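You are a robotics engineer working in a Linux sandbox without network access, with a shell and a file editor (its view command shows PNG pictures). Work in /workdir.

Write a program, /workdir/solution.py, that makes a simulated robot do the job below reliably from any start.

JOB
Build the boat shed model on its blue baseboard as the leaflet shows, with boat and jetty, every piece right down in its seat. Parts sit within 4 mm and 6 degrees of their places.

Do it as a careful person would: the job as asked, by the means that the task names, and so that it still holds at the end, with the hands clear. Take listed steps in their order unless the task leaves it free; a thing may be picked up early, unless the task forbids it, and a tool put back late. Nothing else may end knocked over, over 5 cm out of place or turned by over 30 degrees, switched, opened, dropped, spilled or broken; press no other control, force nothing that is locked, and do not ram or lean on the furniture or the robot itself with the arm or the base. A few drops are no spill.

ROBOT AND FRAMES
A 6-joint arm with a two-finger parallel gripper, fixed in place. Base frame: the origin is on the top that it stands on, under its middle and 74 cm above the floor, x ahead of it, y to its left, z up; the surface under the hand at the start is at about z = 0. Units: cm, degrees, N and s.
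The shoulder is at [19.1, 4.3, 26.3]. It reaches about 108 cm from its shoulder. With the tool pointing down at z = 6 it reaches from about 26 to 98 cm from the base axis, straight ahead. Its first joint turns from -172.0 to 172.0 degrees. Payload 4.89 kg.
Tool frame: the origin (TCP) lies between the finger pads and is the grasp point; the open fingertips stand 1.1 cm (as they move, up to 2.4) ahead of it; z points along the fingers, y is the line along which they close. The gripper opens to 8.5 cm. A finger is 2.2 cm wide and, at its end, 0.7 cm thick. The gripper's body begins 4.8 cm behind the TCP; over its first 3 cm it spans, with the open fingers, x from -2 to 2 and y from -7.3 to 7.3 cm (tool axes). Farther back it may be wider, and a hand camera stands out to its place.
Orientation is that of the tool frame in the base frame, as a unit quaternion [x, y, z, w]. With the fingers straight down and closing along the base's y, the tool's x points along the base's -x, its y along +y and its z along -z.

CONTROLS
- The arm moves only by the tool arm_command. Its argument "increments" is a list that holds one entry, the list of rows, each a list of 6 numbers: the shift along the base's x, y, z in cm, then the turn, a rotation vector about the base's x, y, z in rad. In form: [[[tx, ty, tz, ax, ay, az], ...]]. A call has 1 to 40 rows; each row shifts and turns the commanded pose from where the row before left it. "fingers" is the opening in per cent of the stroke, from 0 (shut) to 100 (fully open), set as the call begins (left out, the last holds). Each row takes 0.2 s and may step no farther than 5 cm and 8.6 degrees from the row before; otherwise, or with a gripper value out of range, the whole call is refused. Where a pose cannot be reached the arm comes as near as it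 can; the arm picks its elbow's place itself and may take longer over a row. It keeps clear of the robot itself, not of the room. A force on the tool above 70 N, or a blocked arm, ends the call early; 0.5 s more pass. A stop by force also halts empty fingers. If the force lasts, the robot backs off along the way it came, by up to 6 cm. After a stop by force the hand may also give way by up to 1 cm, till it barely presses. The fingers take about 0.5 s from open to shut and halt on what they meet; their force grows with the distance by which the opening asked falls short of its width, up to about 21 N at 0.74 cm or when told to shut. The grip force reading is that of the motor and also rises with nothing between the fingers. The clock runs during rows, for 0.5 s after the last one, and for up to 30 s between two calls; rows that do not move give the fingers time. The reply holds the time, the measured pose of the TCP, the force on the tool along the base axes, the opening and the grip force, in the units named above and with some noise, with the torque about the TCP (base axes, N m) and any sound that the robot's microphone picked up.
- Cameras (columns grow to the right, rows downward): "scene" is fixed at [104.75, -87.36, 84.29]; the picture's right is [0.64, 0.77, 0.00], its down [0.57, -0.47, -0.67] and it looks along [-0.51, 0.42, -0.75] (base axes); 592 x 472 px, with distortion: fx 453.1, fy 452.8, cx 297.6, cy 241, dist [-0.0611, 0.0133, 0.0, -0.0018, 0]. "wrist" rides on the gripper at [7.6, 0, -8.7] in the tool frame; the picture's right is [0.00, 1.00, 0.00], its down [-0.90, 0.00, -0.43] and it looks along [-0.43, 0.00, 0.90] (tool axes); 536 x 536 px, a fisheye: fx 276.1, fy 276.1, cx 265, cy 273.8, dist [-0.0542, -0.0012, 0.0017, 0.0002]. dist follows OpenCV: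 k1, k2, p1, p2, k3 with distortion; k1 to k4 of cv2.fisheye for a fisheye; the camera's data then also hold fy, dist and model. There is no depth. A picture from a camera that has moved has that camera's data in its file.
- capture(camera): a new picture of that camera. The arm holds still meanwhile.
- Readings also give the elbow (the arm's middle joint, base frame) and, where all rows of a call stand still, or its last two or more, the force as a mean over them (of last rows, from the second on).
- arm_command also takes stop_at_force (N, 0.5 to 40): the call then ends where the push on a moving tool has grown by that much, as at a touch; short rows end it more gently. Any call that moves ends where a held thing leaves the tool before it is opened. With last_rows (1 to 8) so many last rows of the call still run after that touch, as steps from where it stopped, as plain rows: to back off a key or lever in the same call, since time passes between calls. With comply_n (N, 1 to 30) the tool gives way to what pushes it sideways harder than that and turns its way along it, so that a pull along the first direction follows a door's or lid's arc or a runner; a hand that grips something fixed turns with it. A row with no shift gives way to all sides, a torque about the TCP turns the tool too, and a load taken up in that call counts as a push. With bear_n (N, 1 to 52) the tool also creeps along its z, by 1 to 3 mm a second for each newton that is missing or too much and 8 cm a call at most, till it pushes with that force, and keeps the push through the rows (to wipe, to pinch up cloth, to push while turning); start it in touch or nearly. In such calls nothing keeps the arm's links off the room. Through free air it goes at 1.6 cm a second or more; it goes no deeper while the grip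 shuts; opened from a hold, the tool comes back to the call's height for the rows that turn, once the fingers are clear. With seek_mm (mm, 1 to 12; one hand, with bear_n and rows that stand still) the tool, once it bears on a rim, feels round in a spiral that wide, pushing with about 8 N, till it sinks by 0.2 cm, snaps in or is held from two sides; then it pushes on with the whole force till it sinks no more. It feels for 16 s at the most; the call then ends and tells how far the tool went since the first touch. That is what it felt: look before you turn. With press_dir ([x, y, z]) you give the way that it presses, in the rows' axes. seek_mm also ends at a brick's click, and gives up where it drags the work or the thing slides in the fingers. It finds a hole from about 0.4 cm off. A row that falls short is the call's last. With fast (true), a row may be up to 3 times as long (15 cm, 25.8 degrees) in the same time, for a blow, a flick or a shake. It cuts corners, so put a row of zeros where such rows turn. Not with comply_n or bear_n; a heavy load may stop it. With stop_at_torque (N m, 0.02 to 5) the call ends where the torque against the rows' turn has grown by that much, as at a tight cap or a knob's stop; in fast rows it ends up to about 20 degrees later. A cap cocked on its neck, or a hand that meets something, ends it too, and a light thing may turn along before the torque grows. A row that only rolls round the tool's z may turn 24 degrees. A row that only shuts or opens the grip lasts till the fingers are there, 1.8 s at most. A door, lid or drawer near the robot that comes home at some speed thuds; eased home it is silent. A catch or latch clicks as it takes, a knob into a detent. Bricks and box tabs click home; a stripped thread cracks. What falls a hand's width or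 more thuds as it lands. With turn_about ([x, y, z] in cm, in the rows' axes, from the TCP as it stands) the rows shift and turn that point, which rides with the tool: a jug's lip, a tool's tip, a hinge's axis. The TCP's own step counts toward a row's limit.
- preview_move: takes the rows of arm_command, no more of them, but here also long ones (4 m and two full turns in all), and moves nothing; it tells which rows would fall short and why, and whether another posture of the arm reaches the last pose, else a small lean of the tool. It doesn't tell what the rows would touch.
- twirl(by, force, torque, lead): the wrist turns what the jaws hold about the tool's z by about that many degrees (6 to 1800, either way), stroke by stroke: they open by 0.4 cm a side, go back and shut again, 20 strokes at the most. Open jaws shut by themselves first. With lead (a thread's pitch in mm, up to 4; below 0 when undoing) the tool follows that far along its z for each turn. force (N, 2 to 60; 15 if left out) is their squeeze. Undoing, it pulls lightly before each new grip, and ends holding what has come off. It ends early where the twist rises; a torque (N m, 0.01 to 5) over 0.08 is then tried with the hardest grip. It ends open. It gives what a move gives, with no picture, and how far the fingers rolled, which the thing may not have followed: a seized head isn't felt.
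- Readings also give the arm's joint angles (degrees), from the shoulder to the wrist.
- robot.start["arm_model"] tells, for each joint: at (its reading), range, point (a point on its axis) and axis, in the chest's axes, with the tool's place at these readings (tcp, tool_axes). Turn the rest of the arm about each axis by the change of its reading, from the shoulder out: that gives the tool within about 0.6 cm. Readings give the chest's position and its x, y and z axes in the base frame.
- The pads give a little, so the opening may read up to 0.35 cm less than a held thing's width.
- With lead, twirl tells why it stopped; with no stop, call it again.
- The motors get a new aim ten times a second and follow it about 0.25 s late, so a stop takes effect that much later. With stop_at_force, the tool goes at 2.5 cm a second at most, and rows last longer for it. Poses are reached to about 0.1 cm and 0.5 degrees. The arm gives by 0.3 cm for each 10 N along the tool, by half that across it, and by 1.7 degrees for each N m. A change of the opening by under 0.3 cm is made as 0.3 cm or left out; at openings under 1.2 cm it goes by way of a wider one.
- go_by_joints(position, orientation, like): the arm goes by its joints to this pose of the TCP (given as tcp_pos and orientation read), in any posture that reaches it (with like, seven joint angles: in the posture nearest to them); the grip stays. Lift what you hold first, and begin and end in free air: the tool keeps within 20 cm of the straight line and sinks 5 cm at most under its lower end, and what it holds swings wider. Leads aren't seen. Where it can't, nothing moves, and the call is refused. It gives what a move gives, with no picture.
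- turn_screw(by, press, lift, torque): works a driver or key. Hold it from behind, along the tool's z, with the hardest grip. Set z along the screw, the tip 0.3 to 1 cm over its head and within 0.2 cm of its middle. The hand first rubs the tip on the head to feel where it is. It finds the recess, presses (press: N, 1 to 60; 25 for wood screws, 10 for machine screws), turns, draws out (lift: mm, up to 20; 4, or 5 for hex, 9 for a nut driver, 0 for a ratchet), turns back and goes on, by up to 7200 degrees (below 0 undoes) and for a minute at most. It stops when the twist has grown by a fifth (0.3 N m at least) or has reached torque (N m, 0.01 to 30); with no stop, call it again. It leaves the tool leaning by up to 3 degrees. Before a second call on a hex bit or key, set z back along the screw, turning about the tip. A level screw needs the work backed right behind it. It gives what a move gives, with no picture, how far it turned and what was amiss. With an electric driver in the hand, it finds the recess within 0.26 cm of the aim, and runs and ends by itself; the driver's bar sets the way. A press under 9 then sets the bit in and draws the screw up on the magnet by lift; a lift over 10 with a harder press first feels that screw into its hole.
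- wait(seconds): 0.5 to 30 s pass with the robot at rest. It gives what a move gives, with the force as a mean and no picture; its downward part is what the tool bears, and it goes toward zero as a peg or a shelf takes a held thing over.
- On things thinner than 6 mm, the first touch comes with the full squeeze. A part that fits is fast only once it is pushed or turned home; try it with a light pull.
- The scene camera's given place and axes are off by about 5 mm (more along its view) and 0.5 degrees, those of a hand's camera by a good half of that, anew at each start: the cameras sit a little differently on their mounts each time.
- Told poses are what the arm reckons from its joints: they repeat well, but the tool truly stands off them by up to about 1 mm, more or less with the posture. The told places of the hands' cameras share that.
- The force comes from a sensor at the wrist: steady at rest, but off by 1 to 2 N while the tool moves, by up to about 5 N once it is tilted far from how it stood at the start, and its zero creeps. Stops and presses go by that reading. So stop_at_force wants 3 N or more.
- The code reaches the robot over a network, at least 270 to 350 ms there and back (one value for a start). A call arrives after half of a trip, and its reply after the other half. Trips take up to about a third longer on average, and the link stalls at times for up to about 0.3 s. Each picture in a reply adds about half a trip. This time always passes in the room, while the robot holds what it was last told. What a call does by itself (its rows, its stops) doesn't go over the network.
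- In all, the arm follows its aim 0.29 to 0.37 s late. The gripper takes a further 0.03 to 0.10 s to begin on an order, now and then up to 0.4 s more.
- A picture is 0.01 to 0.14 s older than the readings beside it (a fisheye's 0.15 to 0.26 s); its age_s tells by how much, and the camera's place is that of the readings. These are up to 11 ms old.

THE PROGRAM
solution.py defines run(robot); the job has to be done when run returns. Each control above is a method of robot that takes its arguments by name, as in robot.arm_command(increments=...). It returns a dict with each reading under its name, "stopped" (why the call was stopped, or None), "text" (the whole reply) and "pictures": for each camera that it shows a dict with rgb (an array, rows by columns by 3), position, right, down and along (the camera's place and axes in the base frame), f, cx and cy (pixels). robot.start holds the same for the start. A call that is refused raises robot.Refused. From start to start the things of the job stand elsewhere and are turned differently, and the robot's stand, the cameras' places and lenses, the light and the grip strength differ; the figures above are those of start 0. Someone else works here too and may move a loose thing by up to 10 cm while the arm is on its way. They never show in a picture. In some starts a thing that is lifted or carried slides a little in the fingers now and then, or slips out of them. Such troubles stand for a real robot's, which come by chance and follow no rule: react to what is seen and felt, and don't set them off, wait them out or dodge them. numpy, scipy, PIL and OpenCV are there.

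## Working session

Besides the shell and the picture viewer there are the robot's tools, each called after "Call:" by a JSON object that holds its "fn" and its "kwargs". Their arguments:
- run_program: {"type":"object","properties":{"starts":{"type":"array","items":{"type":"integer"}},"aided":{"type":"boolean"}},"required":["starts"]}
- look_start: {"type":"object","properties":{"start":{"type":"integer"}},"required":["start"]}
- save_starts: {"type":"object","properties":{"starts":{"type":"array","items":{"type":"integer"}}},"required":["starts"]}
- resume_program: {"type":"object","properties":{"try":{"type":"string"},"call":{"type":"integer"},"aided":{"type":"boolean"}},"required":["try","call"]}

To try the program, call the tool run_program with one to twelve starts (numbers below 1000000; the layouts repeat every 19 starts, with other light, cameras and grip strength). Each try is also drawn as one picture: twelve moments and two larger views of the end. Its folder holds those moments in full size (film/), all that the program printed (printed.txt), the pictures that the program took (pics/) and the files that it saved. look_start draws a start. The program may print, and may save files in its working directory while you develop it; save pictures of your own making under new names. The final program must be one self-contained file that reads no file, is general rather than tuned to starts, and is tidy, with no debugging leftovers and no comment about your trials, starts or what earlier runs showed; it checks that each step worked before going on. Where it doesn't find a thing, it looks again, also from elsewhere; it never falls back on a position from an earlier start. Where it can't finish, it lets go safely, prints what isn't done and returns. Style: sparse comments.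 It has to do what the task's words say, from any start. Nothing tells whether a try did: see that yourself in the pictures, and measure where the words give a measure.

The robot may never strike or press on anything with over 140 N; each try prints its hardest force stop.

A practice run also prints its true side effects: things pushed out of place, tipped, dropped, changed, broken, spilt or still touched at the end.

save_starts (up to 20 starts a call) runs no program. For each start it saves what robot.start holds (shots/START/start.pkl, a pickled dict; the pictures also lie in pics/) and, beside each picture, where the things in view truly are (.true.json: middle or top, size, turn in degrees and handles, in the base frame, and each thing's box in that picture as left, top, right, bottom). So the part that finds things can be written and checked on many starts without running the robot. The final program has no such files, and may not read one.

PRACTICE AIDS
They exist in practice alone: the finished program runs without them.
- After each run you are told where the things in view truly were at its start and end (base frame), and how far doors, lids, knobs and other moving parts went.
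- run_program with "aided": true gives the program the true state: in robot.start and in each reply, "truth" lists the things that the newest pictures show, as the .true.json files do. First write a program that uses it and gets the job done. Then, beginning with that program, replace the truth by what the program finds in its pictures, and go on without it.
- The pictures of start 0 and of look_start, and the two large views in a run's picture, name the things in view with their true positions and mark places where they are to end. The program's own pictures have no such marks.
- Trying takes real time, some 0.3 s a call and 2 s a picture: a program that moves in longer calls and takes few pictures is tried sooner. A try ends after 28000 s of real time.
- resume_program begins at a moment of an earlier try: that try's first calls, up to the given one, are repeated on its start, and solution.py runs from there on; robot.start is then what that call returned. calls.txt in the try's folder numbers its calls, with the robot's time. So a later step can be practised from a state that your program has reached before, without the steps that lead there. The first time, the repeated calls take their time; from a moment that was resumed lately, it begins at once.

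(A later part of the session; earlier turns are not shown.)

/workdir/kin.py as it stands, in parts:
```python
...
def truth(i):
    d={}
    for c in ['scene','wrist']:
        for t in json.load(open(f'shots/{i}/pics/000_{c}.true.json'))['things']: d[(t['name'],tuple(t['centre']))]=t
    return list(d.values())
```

```bash
cd /workdir; cat src/d_arm.py src/e_kit.py
```

```text
# ---------------------------------------------------------------- the arm

def upright(pos, yaw):
    """Tool pose with the fingers straight down and the camera's side toward the given heading."""
    return frame(spin(EZ * np.radians(yaw)) @ np.diag([1.0, -1.0, -1.0]), pos)


def backed(tool, by):
    return tool @ at(z=-by)


class Arm:
    def __init__(self, robot):
        self.robot = robot
        self.mount = np.eye(4)
        model = robot.start["arm_model"]
        pts, side = np.array(model["point"]), np.array(model["axis"][1])
        flat = pts - np.outer(pts @ side, side)
        self.shoulder = pts[0] + robot.start["chest position"]
        self.upper, self.fore = np.linalg.norm(flat[3] - flat[1]), np.linalg.norm(flat[4] - flat[3])
        self.sideways = (pts[5] - pts[0]) @ side
        self.wrist = abs((pts[6] - pts[5]) @ np.array(model["axis"][5]))
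        self.length = (np.array(model["tcp"]) - pts[5]) @ np.array(model["axis"][6])
        self.read(robot.start)
        self.aim = self.pose

    def read(self, reply):
        self.pose = frame(Rotation.from_quat(reply["orientation"]).as_matrix(), reply["tcp_pos"])
        self.gap = reply["finger_gap"]
        self.force = np.array(reply["force"], float)
        self.last = reply  #D
        return reply["stopped"]

    def outward(self, pos):
        return unit((pos - self.shoulder) * (1, 1, 0))

    def _wrist(self, pose):
        """The first joint's angle, and the places of the last two wrist joints and the forearm's end."""
        top = pose[:3, 3] - self.length * pose[:3, 2] - self.shoulder
        first = np.arctan2(top[1], top[0]) - np.arcsin(min(1.0, self.sideways / np.hypot(*top[:2])))
        side = np.array([-np.sin(first), np.cos(first), 0])
        knee = top - self.wrist * unit(np.cross(pose[:3, 2], side))
        return first, top, knee, knee - self.sideways * side

    def posture(self, pose):
        """First joint, elbow bend and last joint for a tool pose; the bend is 0 when out of reach."""
        first, top, knee, end = self._wrist(pose)
        a, b = self.upper, self.fore
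        bend = np.arccos(np.clip((end @ end - a * a - b * b) / (2 * a * b), -1, 1))
        last = np.arctan2(np.cross(knee - top, pose[:3, 0]) @ pose[:3, 2], (knee - top) @ pose[:3, 0])
        return np.degrees([first, bend, last])

    def reaches(self, pose, bend=9.0):
        _, elbow, last = self.posture(pose)
        return bend < elbow < 160 and abs(last) < 172

    def drawn_in(self, pose, bend=9.0):
        out = self.outward(pose[:3, 3])
        for _ in range(300):
            elbow = self.posture(pose)[1]
            if bend < elbow < 160:
                break
            pose = shifted(pose, out * (0.2 if elbow > 90 else -0.2))
        return pose

    def links(self, pose):
        """Points along the axes of the wrist's housings and the near half of the forearm."""
        _, top, knee, end = self._wrist(pose)
        bones = ((top + 8 * pose[:3, 2], top), (top, knee - 2 * unit(top - knee)),
                 (knee, end - 2 * unit(knee - end)), (end, 0.75 * end))
        return self.shoulder + np.vstack([np.linspace(a, b, 8) for a, b in bones])

    def _split(self, pose):
        """The tool's lean as a rotation vector, and its heading unwrapped for the last joint."""
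        axis = np.cross(-EZ, pose[:3, 2])
        lean = unit(axis) * np.arctan2(np.linalg.norm(axis), -pose[2, 2])
        first, _, last = self.posture(pose)
        about = first + 180 - last
        return lean, about + wrap(heading(spin(-lean) @ pose[:3, 0]) - about)

    def path(self, here, goal, step=3.6, turn=7.0):
        (lean0, yaw0), (lean1, yaw1) = self._split(here), self._split(goal)
        swing = np.hypot(yaw1 - yaw0, np.degrees(np.linalg.norm(lean1 - lean0))) * 1.1
        n = int(max(1, np.ceil(apart(here, goal)[0] / step), np.ceil(swing / turn)))
        poses = []
        for s in np.arange(1, n + 1) / n:
            rot = spin(lean0 + s * (lean1 - lean0)) @ upright((0, 0, 0), yaw0 + s * (yaw1 - yaw0))[:3, :3]
            poses.append(self.drawn_in(frame(rot, here[:3, 3] + s * (goal[:3, 3] - here[:3, 3])), 7))
        return poses

    def follow(self, poses, rest=2, gap=None, **options):
        """Runs through the poses and keeps track of the commanded one, which the arm meets to about a millimetre."""
        if gap is not None:
            options["fingers"] = float(np.clip(gap / 8.5 * 100, 0, 100))
        poses = poses + (poses or [self.aim])[-1:] * rest
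        while poses:
            start, rows = self.aim, []
            while poses and len(rows) < 40:
                row = np.r_[poses[0][:3, 3] - self.aim[:3, 3], rotvec(poses[0] @ inv(self.aim))]
                parts = int(max(np.linalg.norm(row[:3]) / 4.9, np.linalg.norm(row[3:]) / 0.147)) + 1
                row = np.r_[(row[:3] / parts).round(2), (row[3:] / parts).round(3)]
                self.aim = frame(spin(row[3:]) @ self.aim[:3, :3], self.aim[:3, 3] + row[:3])
                rows.append(row.tolist())
                poses = poses[parts == 1:]
            stopped = self.read(self.robot.arm_command(increments=[rows], **options))
            if stopped:
                way = unit(self.aim[:3, 3] - start[:3, 3])
                self.aim = shifted(self.aim, way * (way @ (self.pose - self.aim)[:3, 3]))
            far, turn = apart(self.aim, self.pose)
            if (stopped or not poses) and (far > 0.4 or turn > 2):
                log('aim reset', far, turn)  #D
                self.aim = self.pose
            if stopped:
                log('stopped', stopped, self.force)  #D
                return stopped

    def go(self, goal, step=3.6, **options):
        return self.follow(self.path(self.pose, goal, step), **options)

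    def slide(self, shift, step, rest=1, **options):
        """A straight shift without any turn."""
        n = max(1, int(np.ceil(np.linalg.norm(shift) / step - 1e-6)))
        return self.follow([shifted(self.aim, shift * (k + 1) / n) for k in range(n)], rest, **options)

    def trim(self, goal, keys, within):
        """Comes to the goal anew, from different sides, until points that ride with the tool are near enough."""
        want = apply(goal, keys)
        self.go(goal, 0.5)
        for k in range(8):
            miss = (want - apply(self.pose, keys)) * (1, 1, 0)
            if np.linalg.norm(miss, axis=1).max() < within + 0.006 * k:
                break
            goal = shifted(goal, miss.mean(0) * 0.5)
            self.follow([shifted(goal, apply(at(yaw=137 * k), (0.12, 0, 0.2))), goal])

    def grip(self, gap):
        self.follow([], 3, gap)

    def look(self):
        pic = self.robot.capture(camera="wrist")["pictures"]["wrist"]
        return View(pic, self.mount, [(hand_shape(round(self.gap, 1)), self.pose)])

    def look_scene(self):
        return View(self.robot.capture(camera="scene")["pictures"]["scene"])


class Room:
    """How high things stand at each place, for keeping the hand and what it holds clear of them."""
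    CELL = 0.2
    STAND = np.array([(-15.5, -22, 7), (15.3, 22, 10)])

    def __init__(self, arm, bodies):
        self.arm = arm
        self.origin = arm.shoulder[:2] - 120
        self.map = np.zeros((1200, 1200), np.uint8)
        self.widened = {}
        solids = [apply(pose, s) for shape, pose in bodies for s in shape.solids]
        for solid in sorted(solids, key=lambda s: s[:, 2].max()):
            outline = cv2.convexHull(np.rint((solid[:, :2] - self.origin) / self.CELL * 8).astype(np.int32))
            cv2.fillConvexPoly(self.map, outline, int(np.clip(solid[:, 2].max() * 10 + 0.5, 0, 255)), shift=3)

    def height(self, pts, margin=0.0):
        n = int(round(margin / self.CELL))
        if n not in self.widened:
            self.widened[n] = cv2.dilate(self.map, cv2.getStructuringElement(cv2.MORPH_ELLIPSE, (2 * n + 1,) * 2))
        cells = np.rint((pts[:, :2] - self.origin) / self.CELL).astype(int).clip(0, len(self.map) - 1)
        return self.widened[n][cells[:, 1], cells[:, 0]] / 10

    def clears(self, pts, margin, above=None):
        if (pts[:, 2] - self.height(pts, margin)).min() < (margin if above is None else above):
            return False
        on_stand = ((pts > self.STAND[0] - margin - 0.3) & (pts < self.STAND[1] + margin + 0.3)).all(1)
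        on_column = (np.linalg.norm(pts[:, :2] - self.arm.shoulder[:2], axis=1) < 12) & (pts[:, 2] > 7)
        return not (on_stand | on_column).any()

    def admits(self, tool, gap, margin, load=None, above=None):
        links = self.arm.links(tool)
        if (links[:, 2] - self.height(links, 4.0)).min() < 4.7:
            return False
        if load is not None and not self.clears(apply(tool, load), margin, above):
            return False
        return self.clears(apply(tool, hand_skin(round(gap, 1))), margin, above)

    def route(self, goal, gap, load=None):
        """Poses that lead up, across and down to the goal, or None."""
        arm, start = self.arm, self.arm.pose
        detours = [[]] + [[shifted(start, apply(at(yaw=turn), arm.outward(start[:3, 3])) * far)]
                          for far in (6, 12) for turn in (0, 30, -30, 180)]
        for margin, detour in itertools.product((1.6, 0.6), detours):
            here = (detour or [start])[0]
            lead = arm.path(start, here, 2) if detour else []
            if not all(self.admits(p, gap, 0.4, load) for p in lead):
                continue
            for z in max(here[2, 3], goal[2, 3]) + np.arange(0, 30, 2.0):
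                top, over = (arm.drawn_in(raised(p, z)) for p in (here, goal))
                across = arm.path(top, over)
                if all(self.admits(p, gap, margin, load) for p in across[:-1]):
                    ends = arm.path(here, top, 2.5), arm.path(over, goal, 2.5)
                    if all(self.admits(p, gap, 0.0, load) for p in ends[0] + ends[1]):
                        return lead + ends[0] + across + ends[1]
                    if z > 30:
                        break


# ---------------------------------------------------------------- kinds of parts, their grips and the leaflet's steps
# A colour is a range of each of the three channels of View.tint.

BLUE = (-0.08, 0.02), (0.16, 0.28), (0.0, 0.75)
PINE = (0.24, 0.33), (-0.26, -0.08), (-0.8, 0.6)
TAN = (0.32, 0.43), (-0.45, -0.14), (-1.2, 0.6)
RED = (0.6, 1.3), (-0.15, 0.12), (-2.3, -0.1)
WHITE = (0.12, 0.2), (0.0, 0.14), (0.1, 1.1)
TEAK = (0.37, 0.62), (-0.3, 0.0), (-1.2, 0.35)
WALNUT = (0.26, 0.48), (-0.25, 0.06), (-2.1, 0.1)
GROUND = (-0.08, 0.06), (-0.06, 0.28), (-0.7, 0.75)
BOARD_MARKS = [(BLUE, np.array([(0, 0, 3)] + [(x, y, 3) for x in (-13.5, -7, 7, 13.5) for y in (-9.3, -5, 0, 5, 9.3)]))]


class Grip:
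    """A tool pose in a part's frame. A firm grip is good for seating the part, any other only for carrying it."""

    def __init__(self, centre, past, width, cost, flip, pitch=0.0, roll=0.0, skew=0.0, firm=True):
        tool = at(*centre) @ turned(EX, roll) @ turned(EY, pitch) @ upright((0, 0, 0), flip + skew)
        self.tool = backed(tool, tip_ahead(width) - past)
        self.width, self.firm, self.square = width, firm, not (roll or skew)
        self.cost = cost + abs(pitch) / 15 + abs(roll) / 3 + abs(skew) / 2
        self.desc = (centre, past, flip, pitch, roll, skew)  #D


def plain_grips(width, *places):
    return [Grip((x, 0, z), 0, width, cost + (0.4 if x * (90 - flip) < 0 else 0), flip, pitch)
            for x, z, cost in places for flip in (0, 180) for pitch in (0, -12, 12)]


def boat_grips():
    grips = []
    for x, flip, pitch, roll, skew in itertools.product(
            (-0.9, -2.2, 0.3, -3.4), (0, 180), range(-40, 41, 5), (0, -6, 6, -12, 12), (0, -8, 8)):
        low = 0.5 + 1.1 * np.sin(np.radians(abs(pitch))) + 2.2 * np.sin(np.radians(abs(roll)))
        past = (1.7 - low) / np.cos(np.radians(pitch))
        firm = not (roll or skew) and x > -3 and abs(pitch) <= 15
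        grips.append(Grip((x, 0, 1.7), past, 3.8, abs(x + 0.9) / 3, flip, pitch, roll, skew, firm))
    return grips


def jetty_grips():
    grips = []
    for x, flip, pitch, roll, skew in itertools.product(
            (0, -1.8, 1.8, -3.6, 3.6, -5.2, 5.2), (0, 180), range(-36, 37, 6), range(-25, 26, 5), (0, -8, 8)):
        past = 1.0 + 1.4 * np.sin(np.radians(abs(roll)))
        firm = not (roll or skew) and abs(x) < 2 and abs(pitch) <= 15
        grips.append(Grip((x, 0, 3.4), past, 3.2, abs(x) / 3, flip, pitch, roll, skew, firm))
    return grips


class Kind:
    """A kind of part: how it looks, how it is stored (foot, rack) and how it goes in (keys, entry)."""

    def __init__(self, name, shape, colour, grips, keys, entry, levels, foot=0.0, rack=None, period=180):
        self.name, self.shape, self.colour = name, shape, colour
        shape.colour = None if shape is BOAT else colour
        self.grips = sorted(grips, key=lambda g: g.cost)
        self.keys, self.entry = np.array(keys, float), entry
        self.foot, self.period = foot, period
        self.turns = [at(yaw=yaw) for yaw in range(0, 360, period)]
        self.rack = rack and Shape([box(-rack[0], rack[0], -rack[1], rack[1], -foot, rack[2] - foot)], creases=False)
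        pts = np.array(list(itertools.product(np.arange(-12, 12.1, 0.25), np.arange(-2, 2.1, 0.25), levels)))
        pts = pts[shape.depth(pts) > 0.22]
        self.inside = spread_out(pts, 24)


def spread_out(pts, most):
    chosen = [pts[np.linalg.norm(pts[:, :2], axis=1).argmin()]]
    away = np.linalg.norm(pts - chosen[0], axis=1)
    while len(chosen) < most and away.max() > 0.8:
        chosen.append(pts[away.argmax()])
        away = np.minimum(away, np.linalg.norm(pts - chosen[-1], axis=1))
    return np.array(chosen)


def both_ends(x, z=0.0):
    return [(-x, 0, z), (x, 0, z)]


SOCKET_DEPTH = 2.0
BEAM_LEVEL = 9.6 - SOCKET_DEPTH
TRUSS_LEVEL = BEAM_LEVEL + 1.2
WALL_GRIPS = plain_grips(0.6, (0, 6.0, 0), (-1.5, 6.0, 1), (1.5, 6.0, 1))

jetty = Kind("jetty", JETTY, TEAK, jetty_grips(), both_ends(5), 2.0, (3.5,))
rowing_boat = Kind("boat", BOAT, WHITE, boat_grips(), both_ends(2.5), 0.7, (2.0,), period=360)
door_wall = Kind("door wall", DOOR_WALL, RED, WALL_GRIPS, both_ends(3), 1.2, (2.6, 8.0), 0.5, (6.5, 2.8, 1.5))
window_wall = Kind("window wall", WINDOW_WALL, RED, WALL_GRIPS, both_ends(3), 1.2, (2.6, 8.0), 0.5, (6.5, 2.8, 1.5))
post = Kind("post", POST, PINE, plain_grips(1.4, (0, 7.2, 0), (0, 8.5, 1)), both_ends(0.7), SOCKET_DEPTH,
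            (2.6, 4.6, 6.6, 9.1), 0.4, (2.8, 2.8, 1.8), period=90)
beam = Kind("beam", BEAM, TAN, plain_grips(1.8, *[(x, 0.25, abs(x) / 3) for x in (0, -2, 2, -4, 4)]),
            both_ends(10), 2.0, (0.9,))
roof_truss = Kind("truss", TRUSS, PINE, plain_grips(1.4, (0, 3.4, 0), (0, 4.2, 1)), both_ends(6), 0.8,
                  (0.9, 2.4, 3.9, 5.4), 0.4, (9.8, 3.0, 0.8))
roof_purlin = Kind("purlin", PURLIN, WALNUT,
                   plain_grips(1.2, *[(x, 0.35, abs(x) / 3) for x in (-2.6, 2.6, -4, 4, -5.5, 5.5, -7, 7)]),
                   both_ends(10), 1.8, (1.5,))

# Seats in the baseboard's frame, in the leaflet's order.
STEPS = ([(jetty, at(6.2, -7.4, -2.0)), (rowing_boat, at(3.43, 2.5, 0)), (door_wall, at(-10, 2.5, -1.2, 90))]
         + [(window_wall, at(x, 8.5, -1.2)) for x in (-5, 5)]
         + [(post, at(x, y, -SOCKET_DEPTH)) for x, y in SOCKETS]
         + [(beam, at(0, y, BEAM_LEVEL)) for y in (8.5, -3.5)]
         + [(roof_truss, at(x, 2.5, TRUSS_LEVEL, 90)) for x in (-10, 0, 10)]
         + [(roof_purlin, at(0, 2.5 + y, TRUSS_LEVEL + z)) for y, z in ((4.6, 2.6), (-4.6, 2.6), (0, 5.5))])
KINDS = [roof_truss, beam, roof_purlin, door_wall, window_wall, post, jetty, rowing_boat]
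```

```bash
cd /workdir; cat src/f_job.py
```

```text
# ---------------------------------------------------------------- the job

class Failed(Exception):
    pass


class Part:
    def __init__(self, kind, pose):
        self.kind, self.pose, self.seat = kind, pose, None

    @property
    def middle(self):
        return apply(self.pose, self.kind.shape.middle)


def around(pos, radius):
    return pos[:2] - radius, pos[:2] + radius


class Builder:
    def __init__(self, robot):
        self.arm = Arm(robot)
        self.board = None
        self.parts, self.racks = [], []
        self.held, self.hold = None, None

    # -------- what is where

    def bodies(self, without=None):
        for part in self.parts:
            if part.seat is not None:
                part.pose = self.board @ part.seat
        if self.held:
            self.held.pose = self.arm.pose @ self.hold
        return [(p.kind.shape, p.pose) for p in self.parts if p is not without]

    def fixtures(self):
        return self.racks + ([] if self.board is None else [(BOARD, self.board)])

    def room(self, without=None):
        return Room(self.arm, self.bodies(without or self.held) + self.fixtures())

    def loose(self, kind):
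        return [p for p in self.parts if p.kind is kind and p.seat is None]

    def wanted(self, kind):
        return sum(k is kind for k, _ in STEPS) - sum(p.kind is kind for p in self.parts)

    # -------- getting about

    def travel(self, goal, gap=None):
        arm = self.arm
        load = apply(self.hold, self.held.kind.shape.skin) if self.held else None
        poses = self.room().route(goal, max(arm.gap, gap or 0), load)
        if poses is None:
            raise Failed("no clear way for the hand")
        return arm.follow(poses, gap=gap)

    def vantage(self, pos, height, turn):
        """A pose over a place with the camera's side turned away from the robot's by turn; it leans to reach far."""
        out = self.arm.outward(pos)
        for lean in range(0, 31, 5):
            rot = spin(np.cross(out, EZ) * np.radians(lean)) @ upright((0, 0, 0), heading(out) + 180 + turn)[:3, :3]
            pose = frame(rot, (pos[0], pos[1], height))
            if self.arm.posture(pose)[1] > 20:
                break
        return self.arm.drawn_in(pose, 20)

    def look_from(self, pos, height, turn):
        self.travel(self.vantage(pos, height, turn), None if self.held else 8.5)
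        return self.arm.look()

    # -------- finding the baseboard

    def board_in(self, view, area):
        others = self.bodies() if self.held else []
        for _, x, y, yaw in spot([view], BOARD_MARKS, area, 1, step=0.5):
            fits = [Fit([view], BOARD, at(x, y, 3, yaw + turn), (2, 2, 0.5, 0.6, 0.6, 4), span=(1.6, 1.6, 0.3, 0, 0, 4))
                    for turn in (0, 180)]
            best = max(fits, key=lambda f: f.score)
            if best.score > 0.7 and best.count > 300:
                return at(*best.pose[:2, 3], 3, yaw_of(best.pose))

    def find_board(self):
        arm = self.arm
        first = heading(arm.outward(arm.pose[:3, 3]))
        for turn in (0, 35, 70, -35):
            seen = spot([arm.look_scene()], BOARD_MARKS, around(arm.shoulder, 105), 1, step=0.5)
            places = [np.array([x, y, 0]) for merit, x, y, _ in seen if merit > 0.45]
            for place in places + [arm.shoulder + apply(at(yaw=first + turn), (55, 0, 0))]:
                board = self.board_in(self.look_from(place, 36, 0), around(arm.pose[:3, 3], 40))
                if board is not None:
                    return board
        raise Failed("the baseboard was not found")

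    def calibrate(self):
        arm, views = self.arm, []
        self.board = self.find_board()
        for turn, pitch in ((-125, 0), (-45, 22), (40, -12), (125, 10)):
            self.travel(self.vantage(self.board[:3, 3], 18, turn) @ turned(EY, pitch))
            views.append(arm.look())
        self.board, rms = calibrate(views, BOARD, self.board, arm.mount)
        log('calib', self.board, rms, offset(np.eye(4), arm.mount))  #D

    # -------- finding parts

    def tinted(self, views, kind, pose, others):
        seen, right = np.sum([v.share(kind.colour, apply(pose, kind.inside), others) for v in views], 0)
        return right / max(seen, 3)

    def detect(self, views, kind, area):
        """Adds the parts of a kind that the views show and that are not known yet."""
        marks = [(kind.colour, kind.inside + EZ * kind.foot)]
        if kind is rowing_boat:
            marks.append((GROUND, np.array([(x, y, kind.foot) for x in (-5, 0, 5) for y in (-4.5, 4.5)])))
        slim = kind is post
        turns = (0, 30, 60) if slim else range(0, kind.period, 180)
        guesses = [[at(x, y, kind.foot, yaw + turn) for turn in turns]
                   for _, x, y, yaw in spot(views, marks, area, len(self.loose(kind)) + self.wanted(kind) + 4)]
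        while self.wanted(kind):
            others, fits = self.bodies() + self.fixtures(), []
            for poses in guesses:
                free = [p for p in poses if not self.taken(kind, p)]
                tries = [Fit(views, kind.shape, p, (1, 1, 0.05, 0.2, 0.2, 10), others,
                             (0.8, 0.8, 0, 0, 0, 15 if slim else 5)) for p in free]
                fits += sorted(tries, key=lambda f: -f.score)[:1]
            known = len(self.parts)
            for fit in sorted(fits, key=lambda f: -f.score):
                tint = self.tinted(views, kind, fit.pose, others)
                if fit.score > 0.5: log('  cand', kind.name, fit.pose, fit.score, fit.count, fit.support[:2], tint)  #D
                if (fit.score > 0.62 and fit.count > 150 and fit.support[:2].min() > 0.45 and tint > 0.5
                        and self.wanted(kind) and not self.taken(kind, fit.pose)):
                    self.parts.append(Part(kind, at(*fit.pose[:2, 3], kind.foot, yaw_of(fit.pose))))
                    if kind.rack:
                        self.racks.append((kind.rack, self.parts[-1].pose))
                    log('found', kind.name, fit.pose, fit.score)  #D
            if len(self.parts) == known:
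                break

    def taken(self, kind, pose):
        pts = apply(pose, kind.inside)
        return any((shape.depth(apply(inv(where), pts)) > -0.6).mean() > 0.3
                   for shape, where in self.bodies() + [(BOARD, self.board)])

    def survey(self):
        arm, views = self.arm, []
        bearing = heading(arm.outward(self.board[:3, 3]))
        rounds = (((34, 22, 90), (36, -6, -50), (58, 18, 80), (78, 14, 60), (96, 14, 140), (96, -4, -140), (78, -6, -70)),
                  ((88, 4, -110), (70, 4, 0), (46, 6, 130), (40, 28, 20)),
                  ((50, -25, -90), (75, -22, -120), (100, -18, 150), (100, 25, -150), (70, 30, 120)))
        for stations in rounds:
            for radius, aside, turn in stations:
                place = arm.shoulder + apply(at(yaw=bearing + aside), (radius, 0, 0))
                views.append(self.look_from(place, 28, turn))
            for kind in KINDS:
                if self.wanted(kind):
                    self.detect(views, kind, around(self.board[:3, 3], 62))
            if not any(map(self.wanted, KINDS)):
                return

    # -------- picking

    def opening(self, room, tool, width):
        """The widest opening with which the hand can come down to this grip, or None."""
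        if not all(self.arm.reaches(p) for p in (tool, shifted(tool, EZ * 5))):
            return None
        if room.admits(tool, width, 0.2):
            return next((width + extra for extra in (2.2, 1.3, 0.7) if room.admits(tool, width + extra, 0.2)), None)

    def targets(self, room, kind, hold, width, seat):
        """The seat's equivalent turns that the hand can serve, each with how far above the seat it has to let go."""
        for turn in kind.turns:
            tool = self.board @ seat @ turn @ inv(hold)
            if self.arm.reaches(tool, 20):
                for short in np.arange(0, 1.05 if kind is post else 0.05, 0.1):
                    if room.admits(shifted(tool, EZ * short), width + 0.6, 0.2, above=0.1):
                        yield seat @ turn, short
                        break

    def plan(self, part, seat):
        """A tool pose and opening to take the part with, and whether it can go straight to its seat from there."""
        kind, room, plans = part.kind, self.room(part), []
        for grip in kind.grips:
            if plans and grip.cost > min(plans, key=lambda p: p[0])[0]:
                break
            for turn in kind.turns[:max(1, len(kind.turns) // 2)]:
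                tool = part.pose @ turn @ grip.tool
                gap = self.opening(room, tool, grip.width)
                if gap:
                    direct = grip.firm and any(self.targets(room, kind, inv(grip.tool), grip.width, seat))
                    awkward = abs(self.arm.posture(tool)[2]) / 900 + (0.3 if gap < grip.width + 1 else 0)
                    plans.append((grip.cost + awkward + (0 if direct else 3), turn, grip, gap, direct))
        if not plans:
            raise Failed(f"the {kind.name} lies where the hand cannot take it")
        return min(plans, key=lambda p: p[0])[1:]

    def hover(self, part, tool):
        top = apply(part.pose, part.kind.shape.corners)[:, 2].max()
        room = self.room()
        for rise in np.arange(max(0.0, top + 4.0 - tool[2, 3]), 25):
            pose = self.arm.drawn_in(shifted(tool, EZ * rise))
            if room.admits(pose, 6.0, 0.8):
                break
        return pose

    def refit(self, part, views):
        kind, others = part.kind, self.bodies(part) + self.fixtures()
        fit = Fit(views, kind.shape, part.pose, (1, 1, 0.04, 0.15, 0.15, 6), others, (1.0, 1.0, 0, 0, 0, 5))
        tint = self.tinted(views, kind, fit.pose, others)
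        log('refit', kind.name, inv(part.pose) @ fit.pose, fit.score, fit.count, fit.support, tint)  #D
        if fit.score > 0.55 and fit.count > 40 and fit.support[:2].min() > 0.35 and tint > 0.4:
            part.pose = fit.pose
            return True

    def pick(self, part, seat):
        arm = self.arm
        turn, grip, gap, direct = self.plan(part, seat)
        log('plan', part.kind.name, grip.desc, gap, direct)  #D
        self.travel(self.hover(part, part.pose @ turn @ grip.tool), 6.0)
        if not self.refit(part, [arm.look()]):
            raise Failed("lost")
        part.pose = part.pose @ turn
        tool = part.pose @ grip.tool
        arm.go(arm.drawn_in(raised(tool, arm.pose[2, 3])), gap=gap, rest=3)
        if arm.go(tool, step=0.5, stop_at_force=6):
            raise Failed("touched")
        hold = inv(arm.pose) @ part.pose
        arm.grip(0)
        log('gripped', arm.gap, arm.force, inv(grip.tool) @ inv(hold))  #D
        if abs(arm.gap - grip.width) > 0.4:
            raise Failed("missed")
        pads = at(z=tip_ahead(grip.width) - 1)
        hold = pads @ frame(spin(np.cross(hold[:3, 1], EY * np.sign(hold[1, 1])))) @ inv(pads) @ hold
        self.held, self.hold, self.width = part, shifted(hold, -EY * hold[1, 3]), arm.gap
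        arm.slide(EZ * 3.0, 0.5)
        return direct

    # -------- seating

    def check_hold(self, view):
        part = self.held
        pivot = self.arm.pose @ at(z=tip_ahead(self.width) - 1)
        others = self.bodies(part) + [(BOARD, self.board)]
        fit = Fit([view], part.kind.shape, part.pose, (0.05, 0.04, 0.05, 0.25, 0.4, 0.3), others, None, pivot)
        wide = Fit([view], part.kind.shape, part.pose, (0.3, 0.04, 0.3, 0.25, 4, 0.3), others, (0.5, 0.05, 0.5, 0, 6, 0), pivot)
        for f in fit, wide: log('  hold', offset(pivot, f.pose @ inv(part.pose) @ pivot) * (1, 1, 1, 57, 57, 57), f.score, f.count, f.support[[0, 2, 4]])  #D
        if wide.score > fit.score + 0.06:
            fit = wide
        if fit.score > 0.5:
            self.hold = inv(self.arm.pose) @ fit.pose

    def check_board(self, view, span=(0.8, 0.8, 0, 0, 0, 2)):
        level = at(*self.board[:2, 3], 3, yaw_of(self.board))
        fit = Fit([view], BOARD, level, (1, 1, 0.1, 0.15, 0.15, 2), self.bodies(), span)
        log('  board', inv(self.board) @ fit.pose, fit.score, fit.count, fit.support[[0, 1, 5]])  #D
        if fit.score > 0.6:
            self.board = fit.pose
            return True

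    def over(self, seat, height):
        return self.board @ at(z=height) @ seat @ inv(self.hold)

    def left(self, seat):
        """The held part's key points relative to their places in the seat, in the baseboard's axes."""
        keys = self.held.kind.keys
        return apply(inv(self.board) @ self.arm.pose @ self.hold, keys) - apply(seat, keys)

    def observe(self):
        view = self.arm.look()
        self.check_hold(view)
        if not self.check_board(view):
            raise Failed("board lost")

    def insert(self, seat):
        arm, part = self.arm, self.held
        kind = part.kind
        seat, short = min(self.targets(self.room(), kind, self.hold, self.width, seat),
                          key=lambda t: t[1] + abs(arm.posture(self.over(t[0], 0))[2]) / 2000)
        top = max([0] + [p.seat[2, 3] + p.kind.shape.hi[2] for p in self.parts if p.seat is not None])
        self.travel(self.over(seat, max(top - seat[2, 3], kind.entry) + 1.8))
        self.observe()
        arm.go(raised(self.over(seat, 0), arm.pose[2, 3]))
        arm.go(self.over(seat, kind.entry + 0.5), 0.4, stop_at_force=4)
        self.observe()
        self.probe(seat)  #D
        for attempt in range(5):
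            arm.trim(self.over(seat, kind.entry + 0.25), apply(self.hold, kind.keys), 0.04)
            log('  aimed', self.left(seat).ravel())  #D
            arm.slide(-EZ * (self.left(seat)[:, 2].mean() - short + (0 if short else 0.8)), 0.06, stop_at_force=6)
            log('  down', short, self.left(seat).ravel(), arm.force)  #D
            if short + 0.2 < self.left(seat)[:, 2].mean() < kind.entry - 0.3:
                arm.slide(-EZ * (self.left(seat)[:, 2].mean() + 0.8), 0.06, stop_at_force=9)
                log('  push', self.left(seat).ravel(), arm.force)  #D
            self.observe()
            log('  seated', self.left(seat).ravel(), arm.force)  #D
            if self.left(seat)[:, 2].max() < short + 0.35:
                break
            arm.slide(EZ * (kind.entry + 0.4 - self.left(seat)[:, 2].min()), 0.3)
        else:
            raise Failed("would not go in")
        self.release()
        part.seat = seat
        view = arm.look()
        self.check_board(view)
        fit = Fit([view], kind.shape, self.board @ seat, (0.3, 0.3, 0.5, 1, 1, 2), self.bodies(part) + [(BOARD, self.board)], (0.3, 0.3, 0.8, 0, 0, 1))
        log('  after', inv(self.board @ seat) @ fit.pose, fit.score)  #D

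    def release(self):
        arm, part = self.arm, self.held
        self.bodies()
        arm.grip(self.width + 0.9)
        self.held = None
        top = apply(part.pose, part.kind.shape.corners)[:, 2].max()
        arm.slide(EZ * (top + 4.0 - arm.pose[2, 3]), 1.0, rest=2)

    def stage(self):
        """Sets the held part down on a free stretch of the baseboard, to take it anew."""
        arm, part = self.arm, self.held
        room = self.room()
        places = [self.board @ at(x, y, 0, yaw) for x, y in ((-7, -7), (-3, 5.8)) for yaw in (0, 180)]
        for place in places:
            tool = place @ inv(self.hold)
            if arm.reaches(tool, 20) and room.admits(tool, self.width + 1, 0.2):
                break
        self.travel(shifted(tool, EZ * 3))
        view = arm.look()
        self.check_hold(view)
        arm.go(shifted(place @ inv(self.hold), EZ * 1))
        arm.slide(-EZ * 2, 0.1, stop_at_force=3)
        log('staged', inv(self.board) @ arm.pose @ self.hold)  #D
        self.release()
        part.pose = at(*part.pose[:2, 3], 3, yaw_of(part.pose))

    def fit_part(self, kind, seat):
        for _ in range(3):
            part = min(self.loose(kind), key=lambda p: np.linalg.norm(p.middle - self.board[:3, 3]))
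            if self.pick(part, seat):
                return self.insert(seat)
            self.stage()

    def build(self):
        self.calibrate()
        self.survey()
        for kind, seat in STEPS:
            self.fit_part(kind, seat)
```

```bash
cd /workdir; cat exp/dbg.py exp/e6.py; cat dev.py; cat lg.sh crop.py kin.py t11.py
```

```text
import time as _time
np.set_printoptions(precision=2,suppress=True,linewidth=200)
_t0=_time.time(); _logf=open('log.txt','w'); _arm=[]
def desc(m): return '[%.2f %.2f %.2f | yaw %.1f tilt %.1f %.1f]'%(*m[:3,3],yaw_of(m),*np.degrees(m[:2,2]))
def log(*a):
    a=[('%.2f'%x if isinstance(x,(float,np.floating)) else desc(x) if isinstance(x,np.ndarray) and x.shape==(4,4) else x) for x in a]
    print('%4.0f'%(_time.time()-_t0),'#%d'%_calls[0],*a,file=_logf,flush=True)
_calls=[0]
class Counted:
    def __init__(s,r): s.r=r; s.start=r.start; s.Refused=r.Refused; s.truth=r.start.get('truth')
    def __getattr__(s,n):
        def f(**k):
            _calls[0]+=1; o=getattr(s.r,n)(**k)
            if 'truth' in o and n=='capture': s.truth=o['truth']
            return o
        return f


import pickle,traceback
done=set()
def probe(b,seat):
    a=b.arm; k=b.held.kind
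    if k in done or k in (window_wall,jetty,rowing_boat) or (k is post and seat[1,3]>0): return
    done.add(k)
    for ax in (0,1):
        for off in (-.1,.1,-.17,.17):
            s=seat@frame(None,np.eye(3)[ax]*off)
            a.go(b.over(s,k.entry+.25),.3)
            loc=lambda: (b.left(seat)@seat[:3,:3])
            l0=loc()
            st=a.slide(-EZ*.75,.06,stop_at_force=6)
            l1=loc(); f=a.force@(b.board@seat)[:3,:3]
            log('PROBE',k.name,'xy'[ax],l0[0,0],l0[:,1],'->',l1[0,0],l1[:,1],'depth',k.entry-l1[:,2].mean(),f.round(1),'STOP' if st else '')
            a.slide(EZ*(k.entry+.4-l1[:,2].mean()),.3)
            if st or k in (beam,roof_truss,roof_purlin):
                h=b.hold; b.check_hold(a.look()); d=apart(h,b.hold)
                if d[1]>.6: log('PROBE pivoted',*d)
Builder.probe=probe
def run(robot):
    robot=Counted(robot); b=Builder(robot); a=b.arm; L=[]
    look=a.look
    def look2():
        v=look(); L.append((a.pose,a.gap,b.hold if b.held else None,b.board)); return v
    a.look=look2
    try:
        b.calibrate(); b.survey()
        for kind,seat in STEPS:
            b.fit_part(kind,seat)
    except Exception: traceback.print_exc()
    pickle.dump((L,a.mount,b.board),open('log.pkl','wb'))
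import json,glob,pickle,sys,os
src="".join(open(f).read() for f in sorted(glob.glob("/workdir/src/*.py")))
log=lambda *a: print(*[("%.2f"%x if isinstance(x,(float,np.floating)) else desc(x) if isinstance(x,np.ndarray) and x.shape==(4,4) else x) for x in a])
exec(compile(src,'core','exec'))
np.set_printoptions(precision=3,suppress=True,linewidth=160)
from mont import mont
def pic(png):
    p=json.load(open(png[:-4]+'.json')); p['rgb']=cv2.imread(png)[:,:,::-1].copy(); return p
def overlay(v,items,sc=4,pad=20,others=(),gam=.75,dots=True):
    es=[Edges(v,s,p,others) for s,p in items]; es=[e for e in es if e.count]
    uv=np.vstack([e.uv for e in es]); lo=np.maximum(uv.min(0)-pad,0).astype(int); hi=np.minimum(uv.max(0)+pad,v.size).astype(int)
    im=v.img[lo[1]:hi[1],lo[0]:hi[0],::-1]; im=(255*(im/255)**gam).astype(np.uint8)
    if sc>20: sc=sc/max(im.shape[:2])
    im=cv2.resize(im,None,fx=sc,fy=sc,interpolation=cv2.INTER_CUBIC)
    for e in es if dots else ():
        f,w=e.peaks(np.zeros(e.count),1.5)
        for u,ff,ww in zip(e.uv,f,w):
            q=((u-lo+.5)*sc-.5)*16
            cv2.circle(im,(int(q[0]),int(q[1])),20,(0,255,0) if (ww>.2 and abs(ff)<.8) else (255,0,255),-1,cv2.LINE_AA,4)
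    return im
def desc(m): return 'pos %s yaw %.2f tilt %s'%(np.round(m[:3,3],3),yaw_of(m),np.round(np.degrees(m[:2,2]),2))
def gridded(v,F,xr,yr,res,step=1,gam=.75):
    xs=np.arange(xr[0],xr[1],res); ys=np.arange(yr[1],yr[0],-res)
    P=apply(F,np.stack(np.broadcast_arrays(xs[None,:],ys[:,None],0.),-1)); uv=v.project(P).astype(np.float32)
    im=cv2.remap(v.img,uv[...,0],uv[...,1],cv2.INTER_CUBIC).clip(0,255)[:,:,::-1]; im=(255*(im/255.)**gam).astype(np.uint8).copy()
    for x in np.arange(np.ceil(xr[0]),xr[1],step):
        for y in np.arange(np.ceil(yr[0]),yr[1],step):
            cv2.circle(im,(int(round((x-xr[0])/res)),int(round((yr[1]-y)/res))),1,(0,0,255) if (x%5 or y%5) else (0,255,255),-1)
        cv2.putText(im,'%g'%x,(int((x-xr[0])/res)-8,12),0,.4,(255,255,255),1)
    for y in np.arange(np.ceil(yr[0]),yr[1],step): cv2.putText(im,'%g'%y,(2,int((yr[1]-y)/res)+4),0,.4,(255,255,255),1)
    return im
XZ=frame(np.array([[1,0,0],[0,0,-1],[0,1,0.]]))
def load_views(d):
    log,mount,board=pickle.load(open(d+'/log.pkl','rb'))[:3]
    fs=sorted(glob.glob(d+'/pics/*wrist.png'))[1:]
    vs=[]
    for f,(p,g,*more) in zip(fs,log):
        v=View(pic(f),mount,[(hand_shape(round(g,1)),p)]); v.tool=p; v.more=more; v.name=f[-13:-10]; vs.append(v)
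    return vs,board
#!/bin/bash
# compact log: lg.sh run from to
grep -a '^ *[0-9]* #' $1/log.txt | grep -av 'cand\|found\|stopped stopped in row [0-9]*: the force on the tool changed' | awk -v a=${2:-0} -v b=${3:-99999} '{n=substr($2,2)+0; if(n>=a&&n<=b){$1="";print}}' | sed 's/; the commanded.*//; s/time_s.*//' | cut -c1-${4:-130}
import sys,glob,cv2,numpy as np
from mont import mont
# crop.py run x0 y0 x1 y1 scale cols idx...   (idx = n-th wrist picture after the start picture)
d=sys.argv[1]; x0,y0,x1,y1=map(int,sys.argv[2:6]); sc=float(sys.argv[6]); cols=int(sys.argv[7])
fs=sorted(glob.glob(d+'/pics/*wrist.png'))[1:]
calls=[int(l.split()[0]) for l in open(d+'/calls.txt') if 'capture' in l]
allp=sorted(glob.glob(d+'/pics/*.png'))[2:]
m=dict(zip(calls,allp)); ims=[]
for k in sys.argv[8:]:
    i=cv2.imread(m[int(k)])[y0:y1,x0:x1]; i=cv2.resize(i,None,fx=sc,fy=sc,interpolation=cv2.INTER_CUBIC); i=(255*(i/255.)**.8).astype(np.uint8)
    cv2.putText(i,k,(3,20),0,.7,(0,255,255),2); ims.append(i)
mont(ims,'tmp/o.png',cols)
import numpy as np,pickle,json
from scipy.spatial.transform import Rotation as Rot
def truth(i):
    d={}
    for c in ['scene','wrist']:
        for t in json.load(open(f'shots/{i}/pics/000_{c}.true.json'))['things']: d[(t['name'],tuple(t['centre']))]=t
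    return list(d.values())
from dev import *
from kin import truth
import time
class R: pass
for i in range(19):
    r=R(); r.start=pickle.load(open('shots/%d/start.pkl'%i,'rb')); b=Builder(r)
    T=at(yaw=135)
    for t in truth(i):
        if 'baseboard' in t['name']: b.board=at(*t['centre'][:2],3,t['yaw'])
        for n,k in (('rowing',rowing_boat),('jetty',jetty)):
            if n in t['name'] and not b.loose(k): b.parts.append(Part(k,at(*t['centre'][:2],0,t['yaw'])))
    for u in (-90.2,-85.5,-80.8):
        for v in (11,15.85): b.parts.append(Part(post,T@at(u,v,.4))); b.racks.append((post.rack,b.parts[-1].pose))
    for v,k in ((2.45,door_wall),(-2.5,window_wall),(-7.57,window_wall)): b.parts.append(Part(k,T@at(-85.5,v,.5))); b.racks.append((k.rack,b.parts[-1].pose))
    o='%d'%i
    for k,seat in STEPS[:2]:
        t0=time.time()
        try:
            turn,g,gap,direct=b.plan(b.loose(k)[0],seat); o+=' | %s x %.1f flip %d pitch %d roll %d skew %d gap %.1f %s j6 %.0f'%(k.name,g.desc[0][0],*g.desc[2:],gap,direct,b.arm.posture(b.loose(k)[0].pose@turn@g.tool)[2])
        except Failed as e: o+=' | %s NONE'%k.name
        o+=' %.1fs'%(time.time()-t0)
    print(o)
```

View /workdir/start0/pics/000_scene.png

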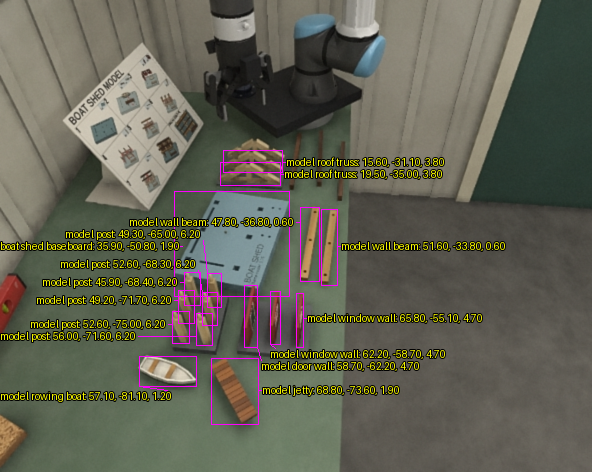

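```bash
cd /workdir; ls runs/012_start8 runs/012_start8/film; ls tmp | head -50; cat exp/e7.py; cat runs/013_start8/printed.txt | head -40; python3 - <<'E'
from kin import truth
for t in truth(8): print({k:v for k,v in t.items() if k not in('box',)})
E
```

```text
runs/012_start8:
calls.txt
film
film.png
log.pkl
log.txt
pics
printed.txt
solution.py

runs/012_start8/film:
00_0s.png
01_33s.png
02_65s.png
03_123s.png
04_176s.png
05_251s.png
06_315s.png
07_445s.png
08_626s.png
09_816s.png
10_906s.png
11_1031s.png
mount3.npy
o.png
o1.png
sc0.png
sc12.png
sc18.png
sc6.png


def run(robot):
    a=Arm(robot); log(a.pose)
    T=at(yaw=135)@at(-27.5,11,.4)
    T=at(11.7,-27.2,.4,135+90); 
    def pv(poses):
        rows=[];p=a.pose
        for q in poses: rows.append(np.r_[q[:3,3]-p[:3,3],rotvec(q@inv(p))].round(3).tolist()); p=q
        r=robot.preview_move(increments=[rows]); return r
    a.go(upright((22,-38,25),135))
    first=True
    for T in (at(11.7,-27.2,.4,45),):
      for g in roof_truss.grips:
        tool=T@g.tool
        up=shifted(tool,EZ*8); mid=a.path(a.pose,up,20,60)
        r=pv(mid+[tool])
        if first: log({k:v for k,v in r.items() if k!='text'}); first=False
        log(g.desc,tool,a.posture(tool),r['text'][:420].replace('\n',' '))
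{'name': 'boat shed baseboard', 'centre': [34.6, -49.6, 1.9], 'size': [29.0, 20.0, 3.7], 'yaw': 130.0, 'tilt': 0, 'foot_top_z': [0.0, 3.7]}
{'name': 'model post', 'centre': [52.6, -75.0, 6.2], 'size': [1.4, 1.4, 11.6], 'yaw': 135.0, 'tilt': 0, 'foot_top_z': [0.4, 12.0]}
{'name': 'model post', 'centre': [49.2, -71.7, 6.2], 'size': [1.4, 1.4, 11.6], 'yaw': 135.0, 'tilt': 0, 'foot_top_z': [0.4, 12.0]}
{'name': 'model post', 'centre': [45.9, -68.4, 6.2], 'size': [1.4, 1.4, 11.6], 'yaw': 135.0, 'tilt': 0, 'foot_top_z': [0.4, 12.0]}
{'name': 'model post', 'centre': [56.0, -71.6, 6.2], 'size': [1.4, 1.4, 11.6], 'yaw': 135.0, 'tilt': 0, 'foot_top_z': [0.4, 12.0]}
{'name': 'model post', 'centre': [52.6, -68.3, 6.2], 'size': [1.4, 1.4, 11.6], 'yaw': 135.0, 'tilt': 0, 'foot_top_z': [0.4, 12.0]}
{'name': 'model post', 'centre': [49.3, -65.0, 6.2], 'size': [1.4, 1.4, 11.6], 'yaw': 135.0, 'tilt': 0, 'foot_top_z': [0.4, 12.0]}
{'name': 'model window wall', 'centre': [65.8, -55.1, 4.7], 'size': [8.2, 0.6, 8.4], 'yaw': 135.0, 'tilt': 0, 'foot_top_z': [0.5, 8.9]}
{'name': 'model window wall', 'centre': [62.2, -58.7, 4.7], 'size': [8.2, 0.6, 8.4], 'yaw': 135.0, 'tilt': 0, 'foot_top_z': [0.5, 8.9]}
{'name': 'model door wall', 'centre': [58.7, -62.2, 4.7], 'size': [10.2, 0.6, 8.4], 'yaw': 135.0, 'tilt': 0, 'foot_top_z': [0.5, 8.9]}
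{'name': 'model rowing boat', 'centre': [35.1, -83.6, 1.2], 'size': [11.9, 3.8, 2.3], 'yaw': -113.0, 'tilt': 0, 'foot_top_z': [0.0, 2.3]}
{'name': 'model jetty', 'centre': [72.6, -67.7, 1.9], 'size': [12.9, 3.2, 3.8], 'yaw': -180.0, 'tilt': 0, 'foot_top_z': [0.0, 3.8]}
{'name': 'model wall beam', 'centre': [49.0, -30.1, 0.6], 'size': [23.6, 1.8, 1.2], 'yaw': 133.0, 'tilt': 0, 'foot_top_z': [0.0, 1.2]}
{'name': 'model wall beam', 'centre': [46.0, -36.9, 0.6], 'size': [23.6, 1.8, 1.2], 'yaw': 140.0, 'tilt': 0, 'foot_top_z': [0.0, 1.2]}
{'name': 'model roof truss', 'centre': [19.5, -35.0, 3.8], 'size': [1.4, 17.0, 6.7], 'yaw': 135.0, 'tilt': 0, 'foot_top_z': [0.4, 7.1]}
{'name': 'model roof truss', 'centre': [15.6, -31.1, 3.8], 'size': [1.4, 17.0, 6.7], 'yaw': 135.0, 'tilt': 0, 'foot_top_z': [0.4, 7.1]}
```

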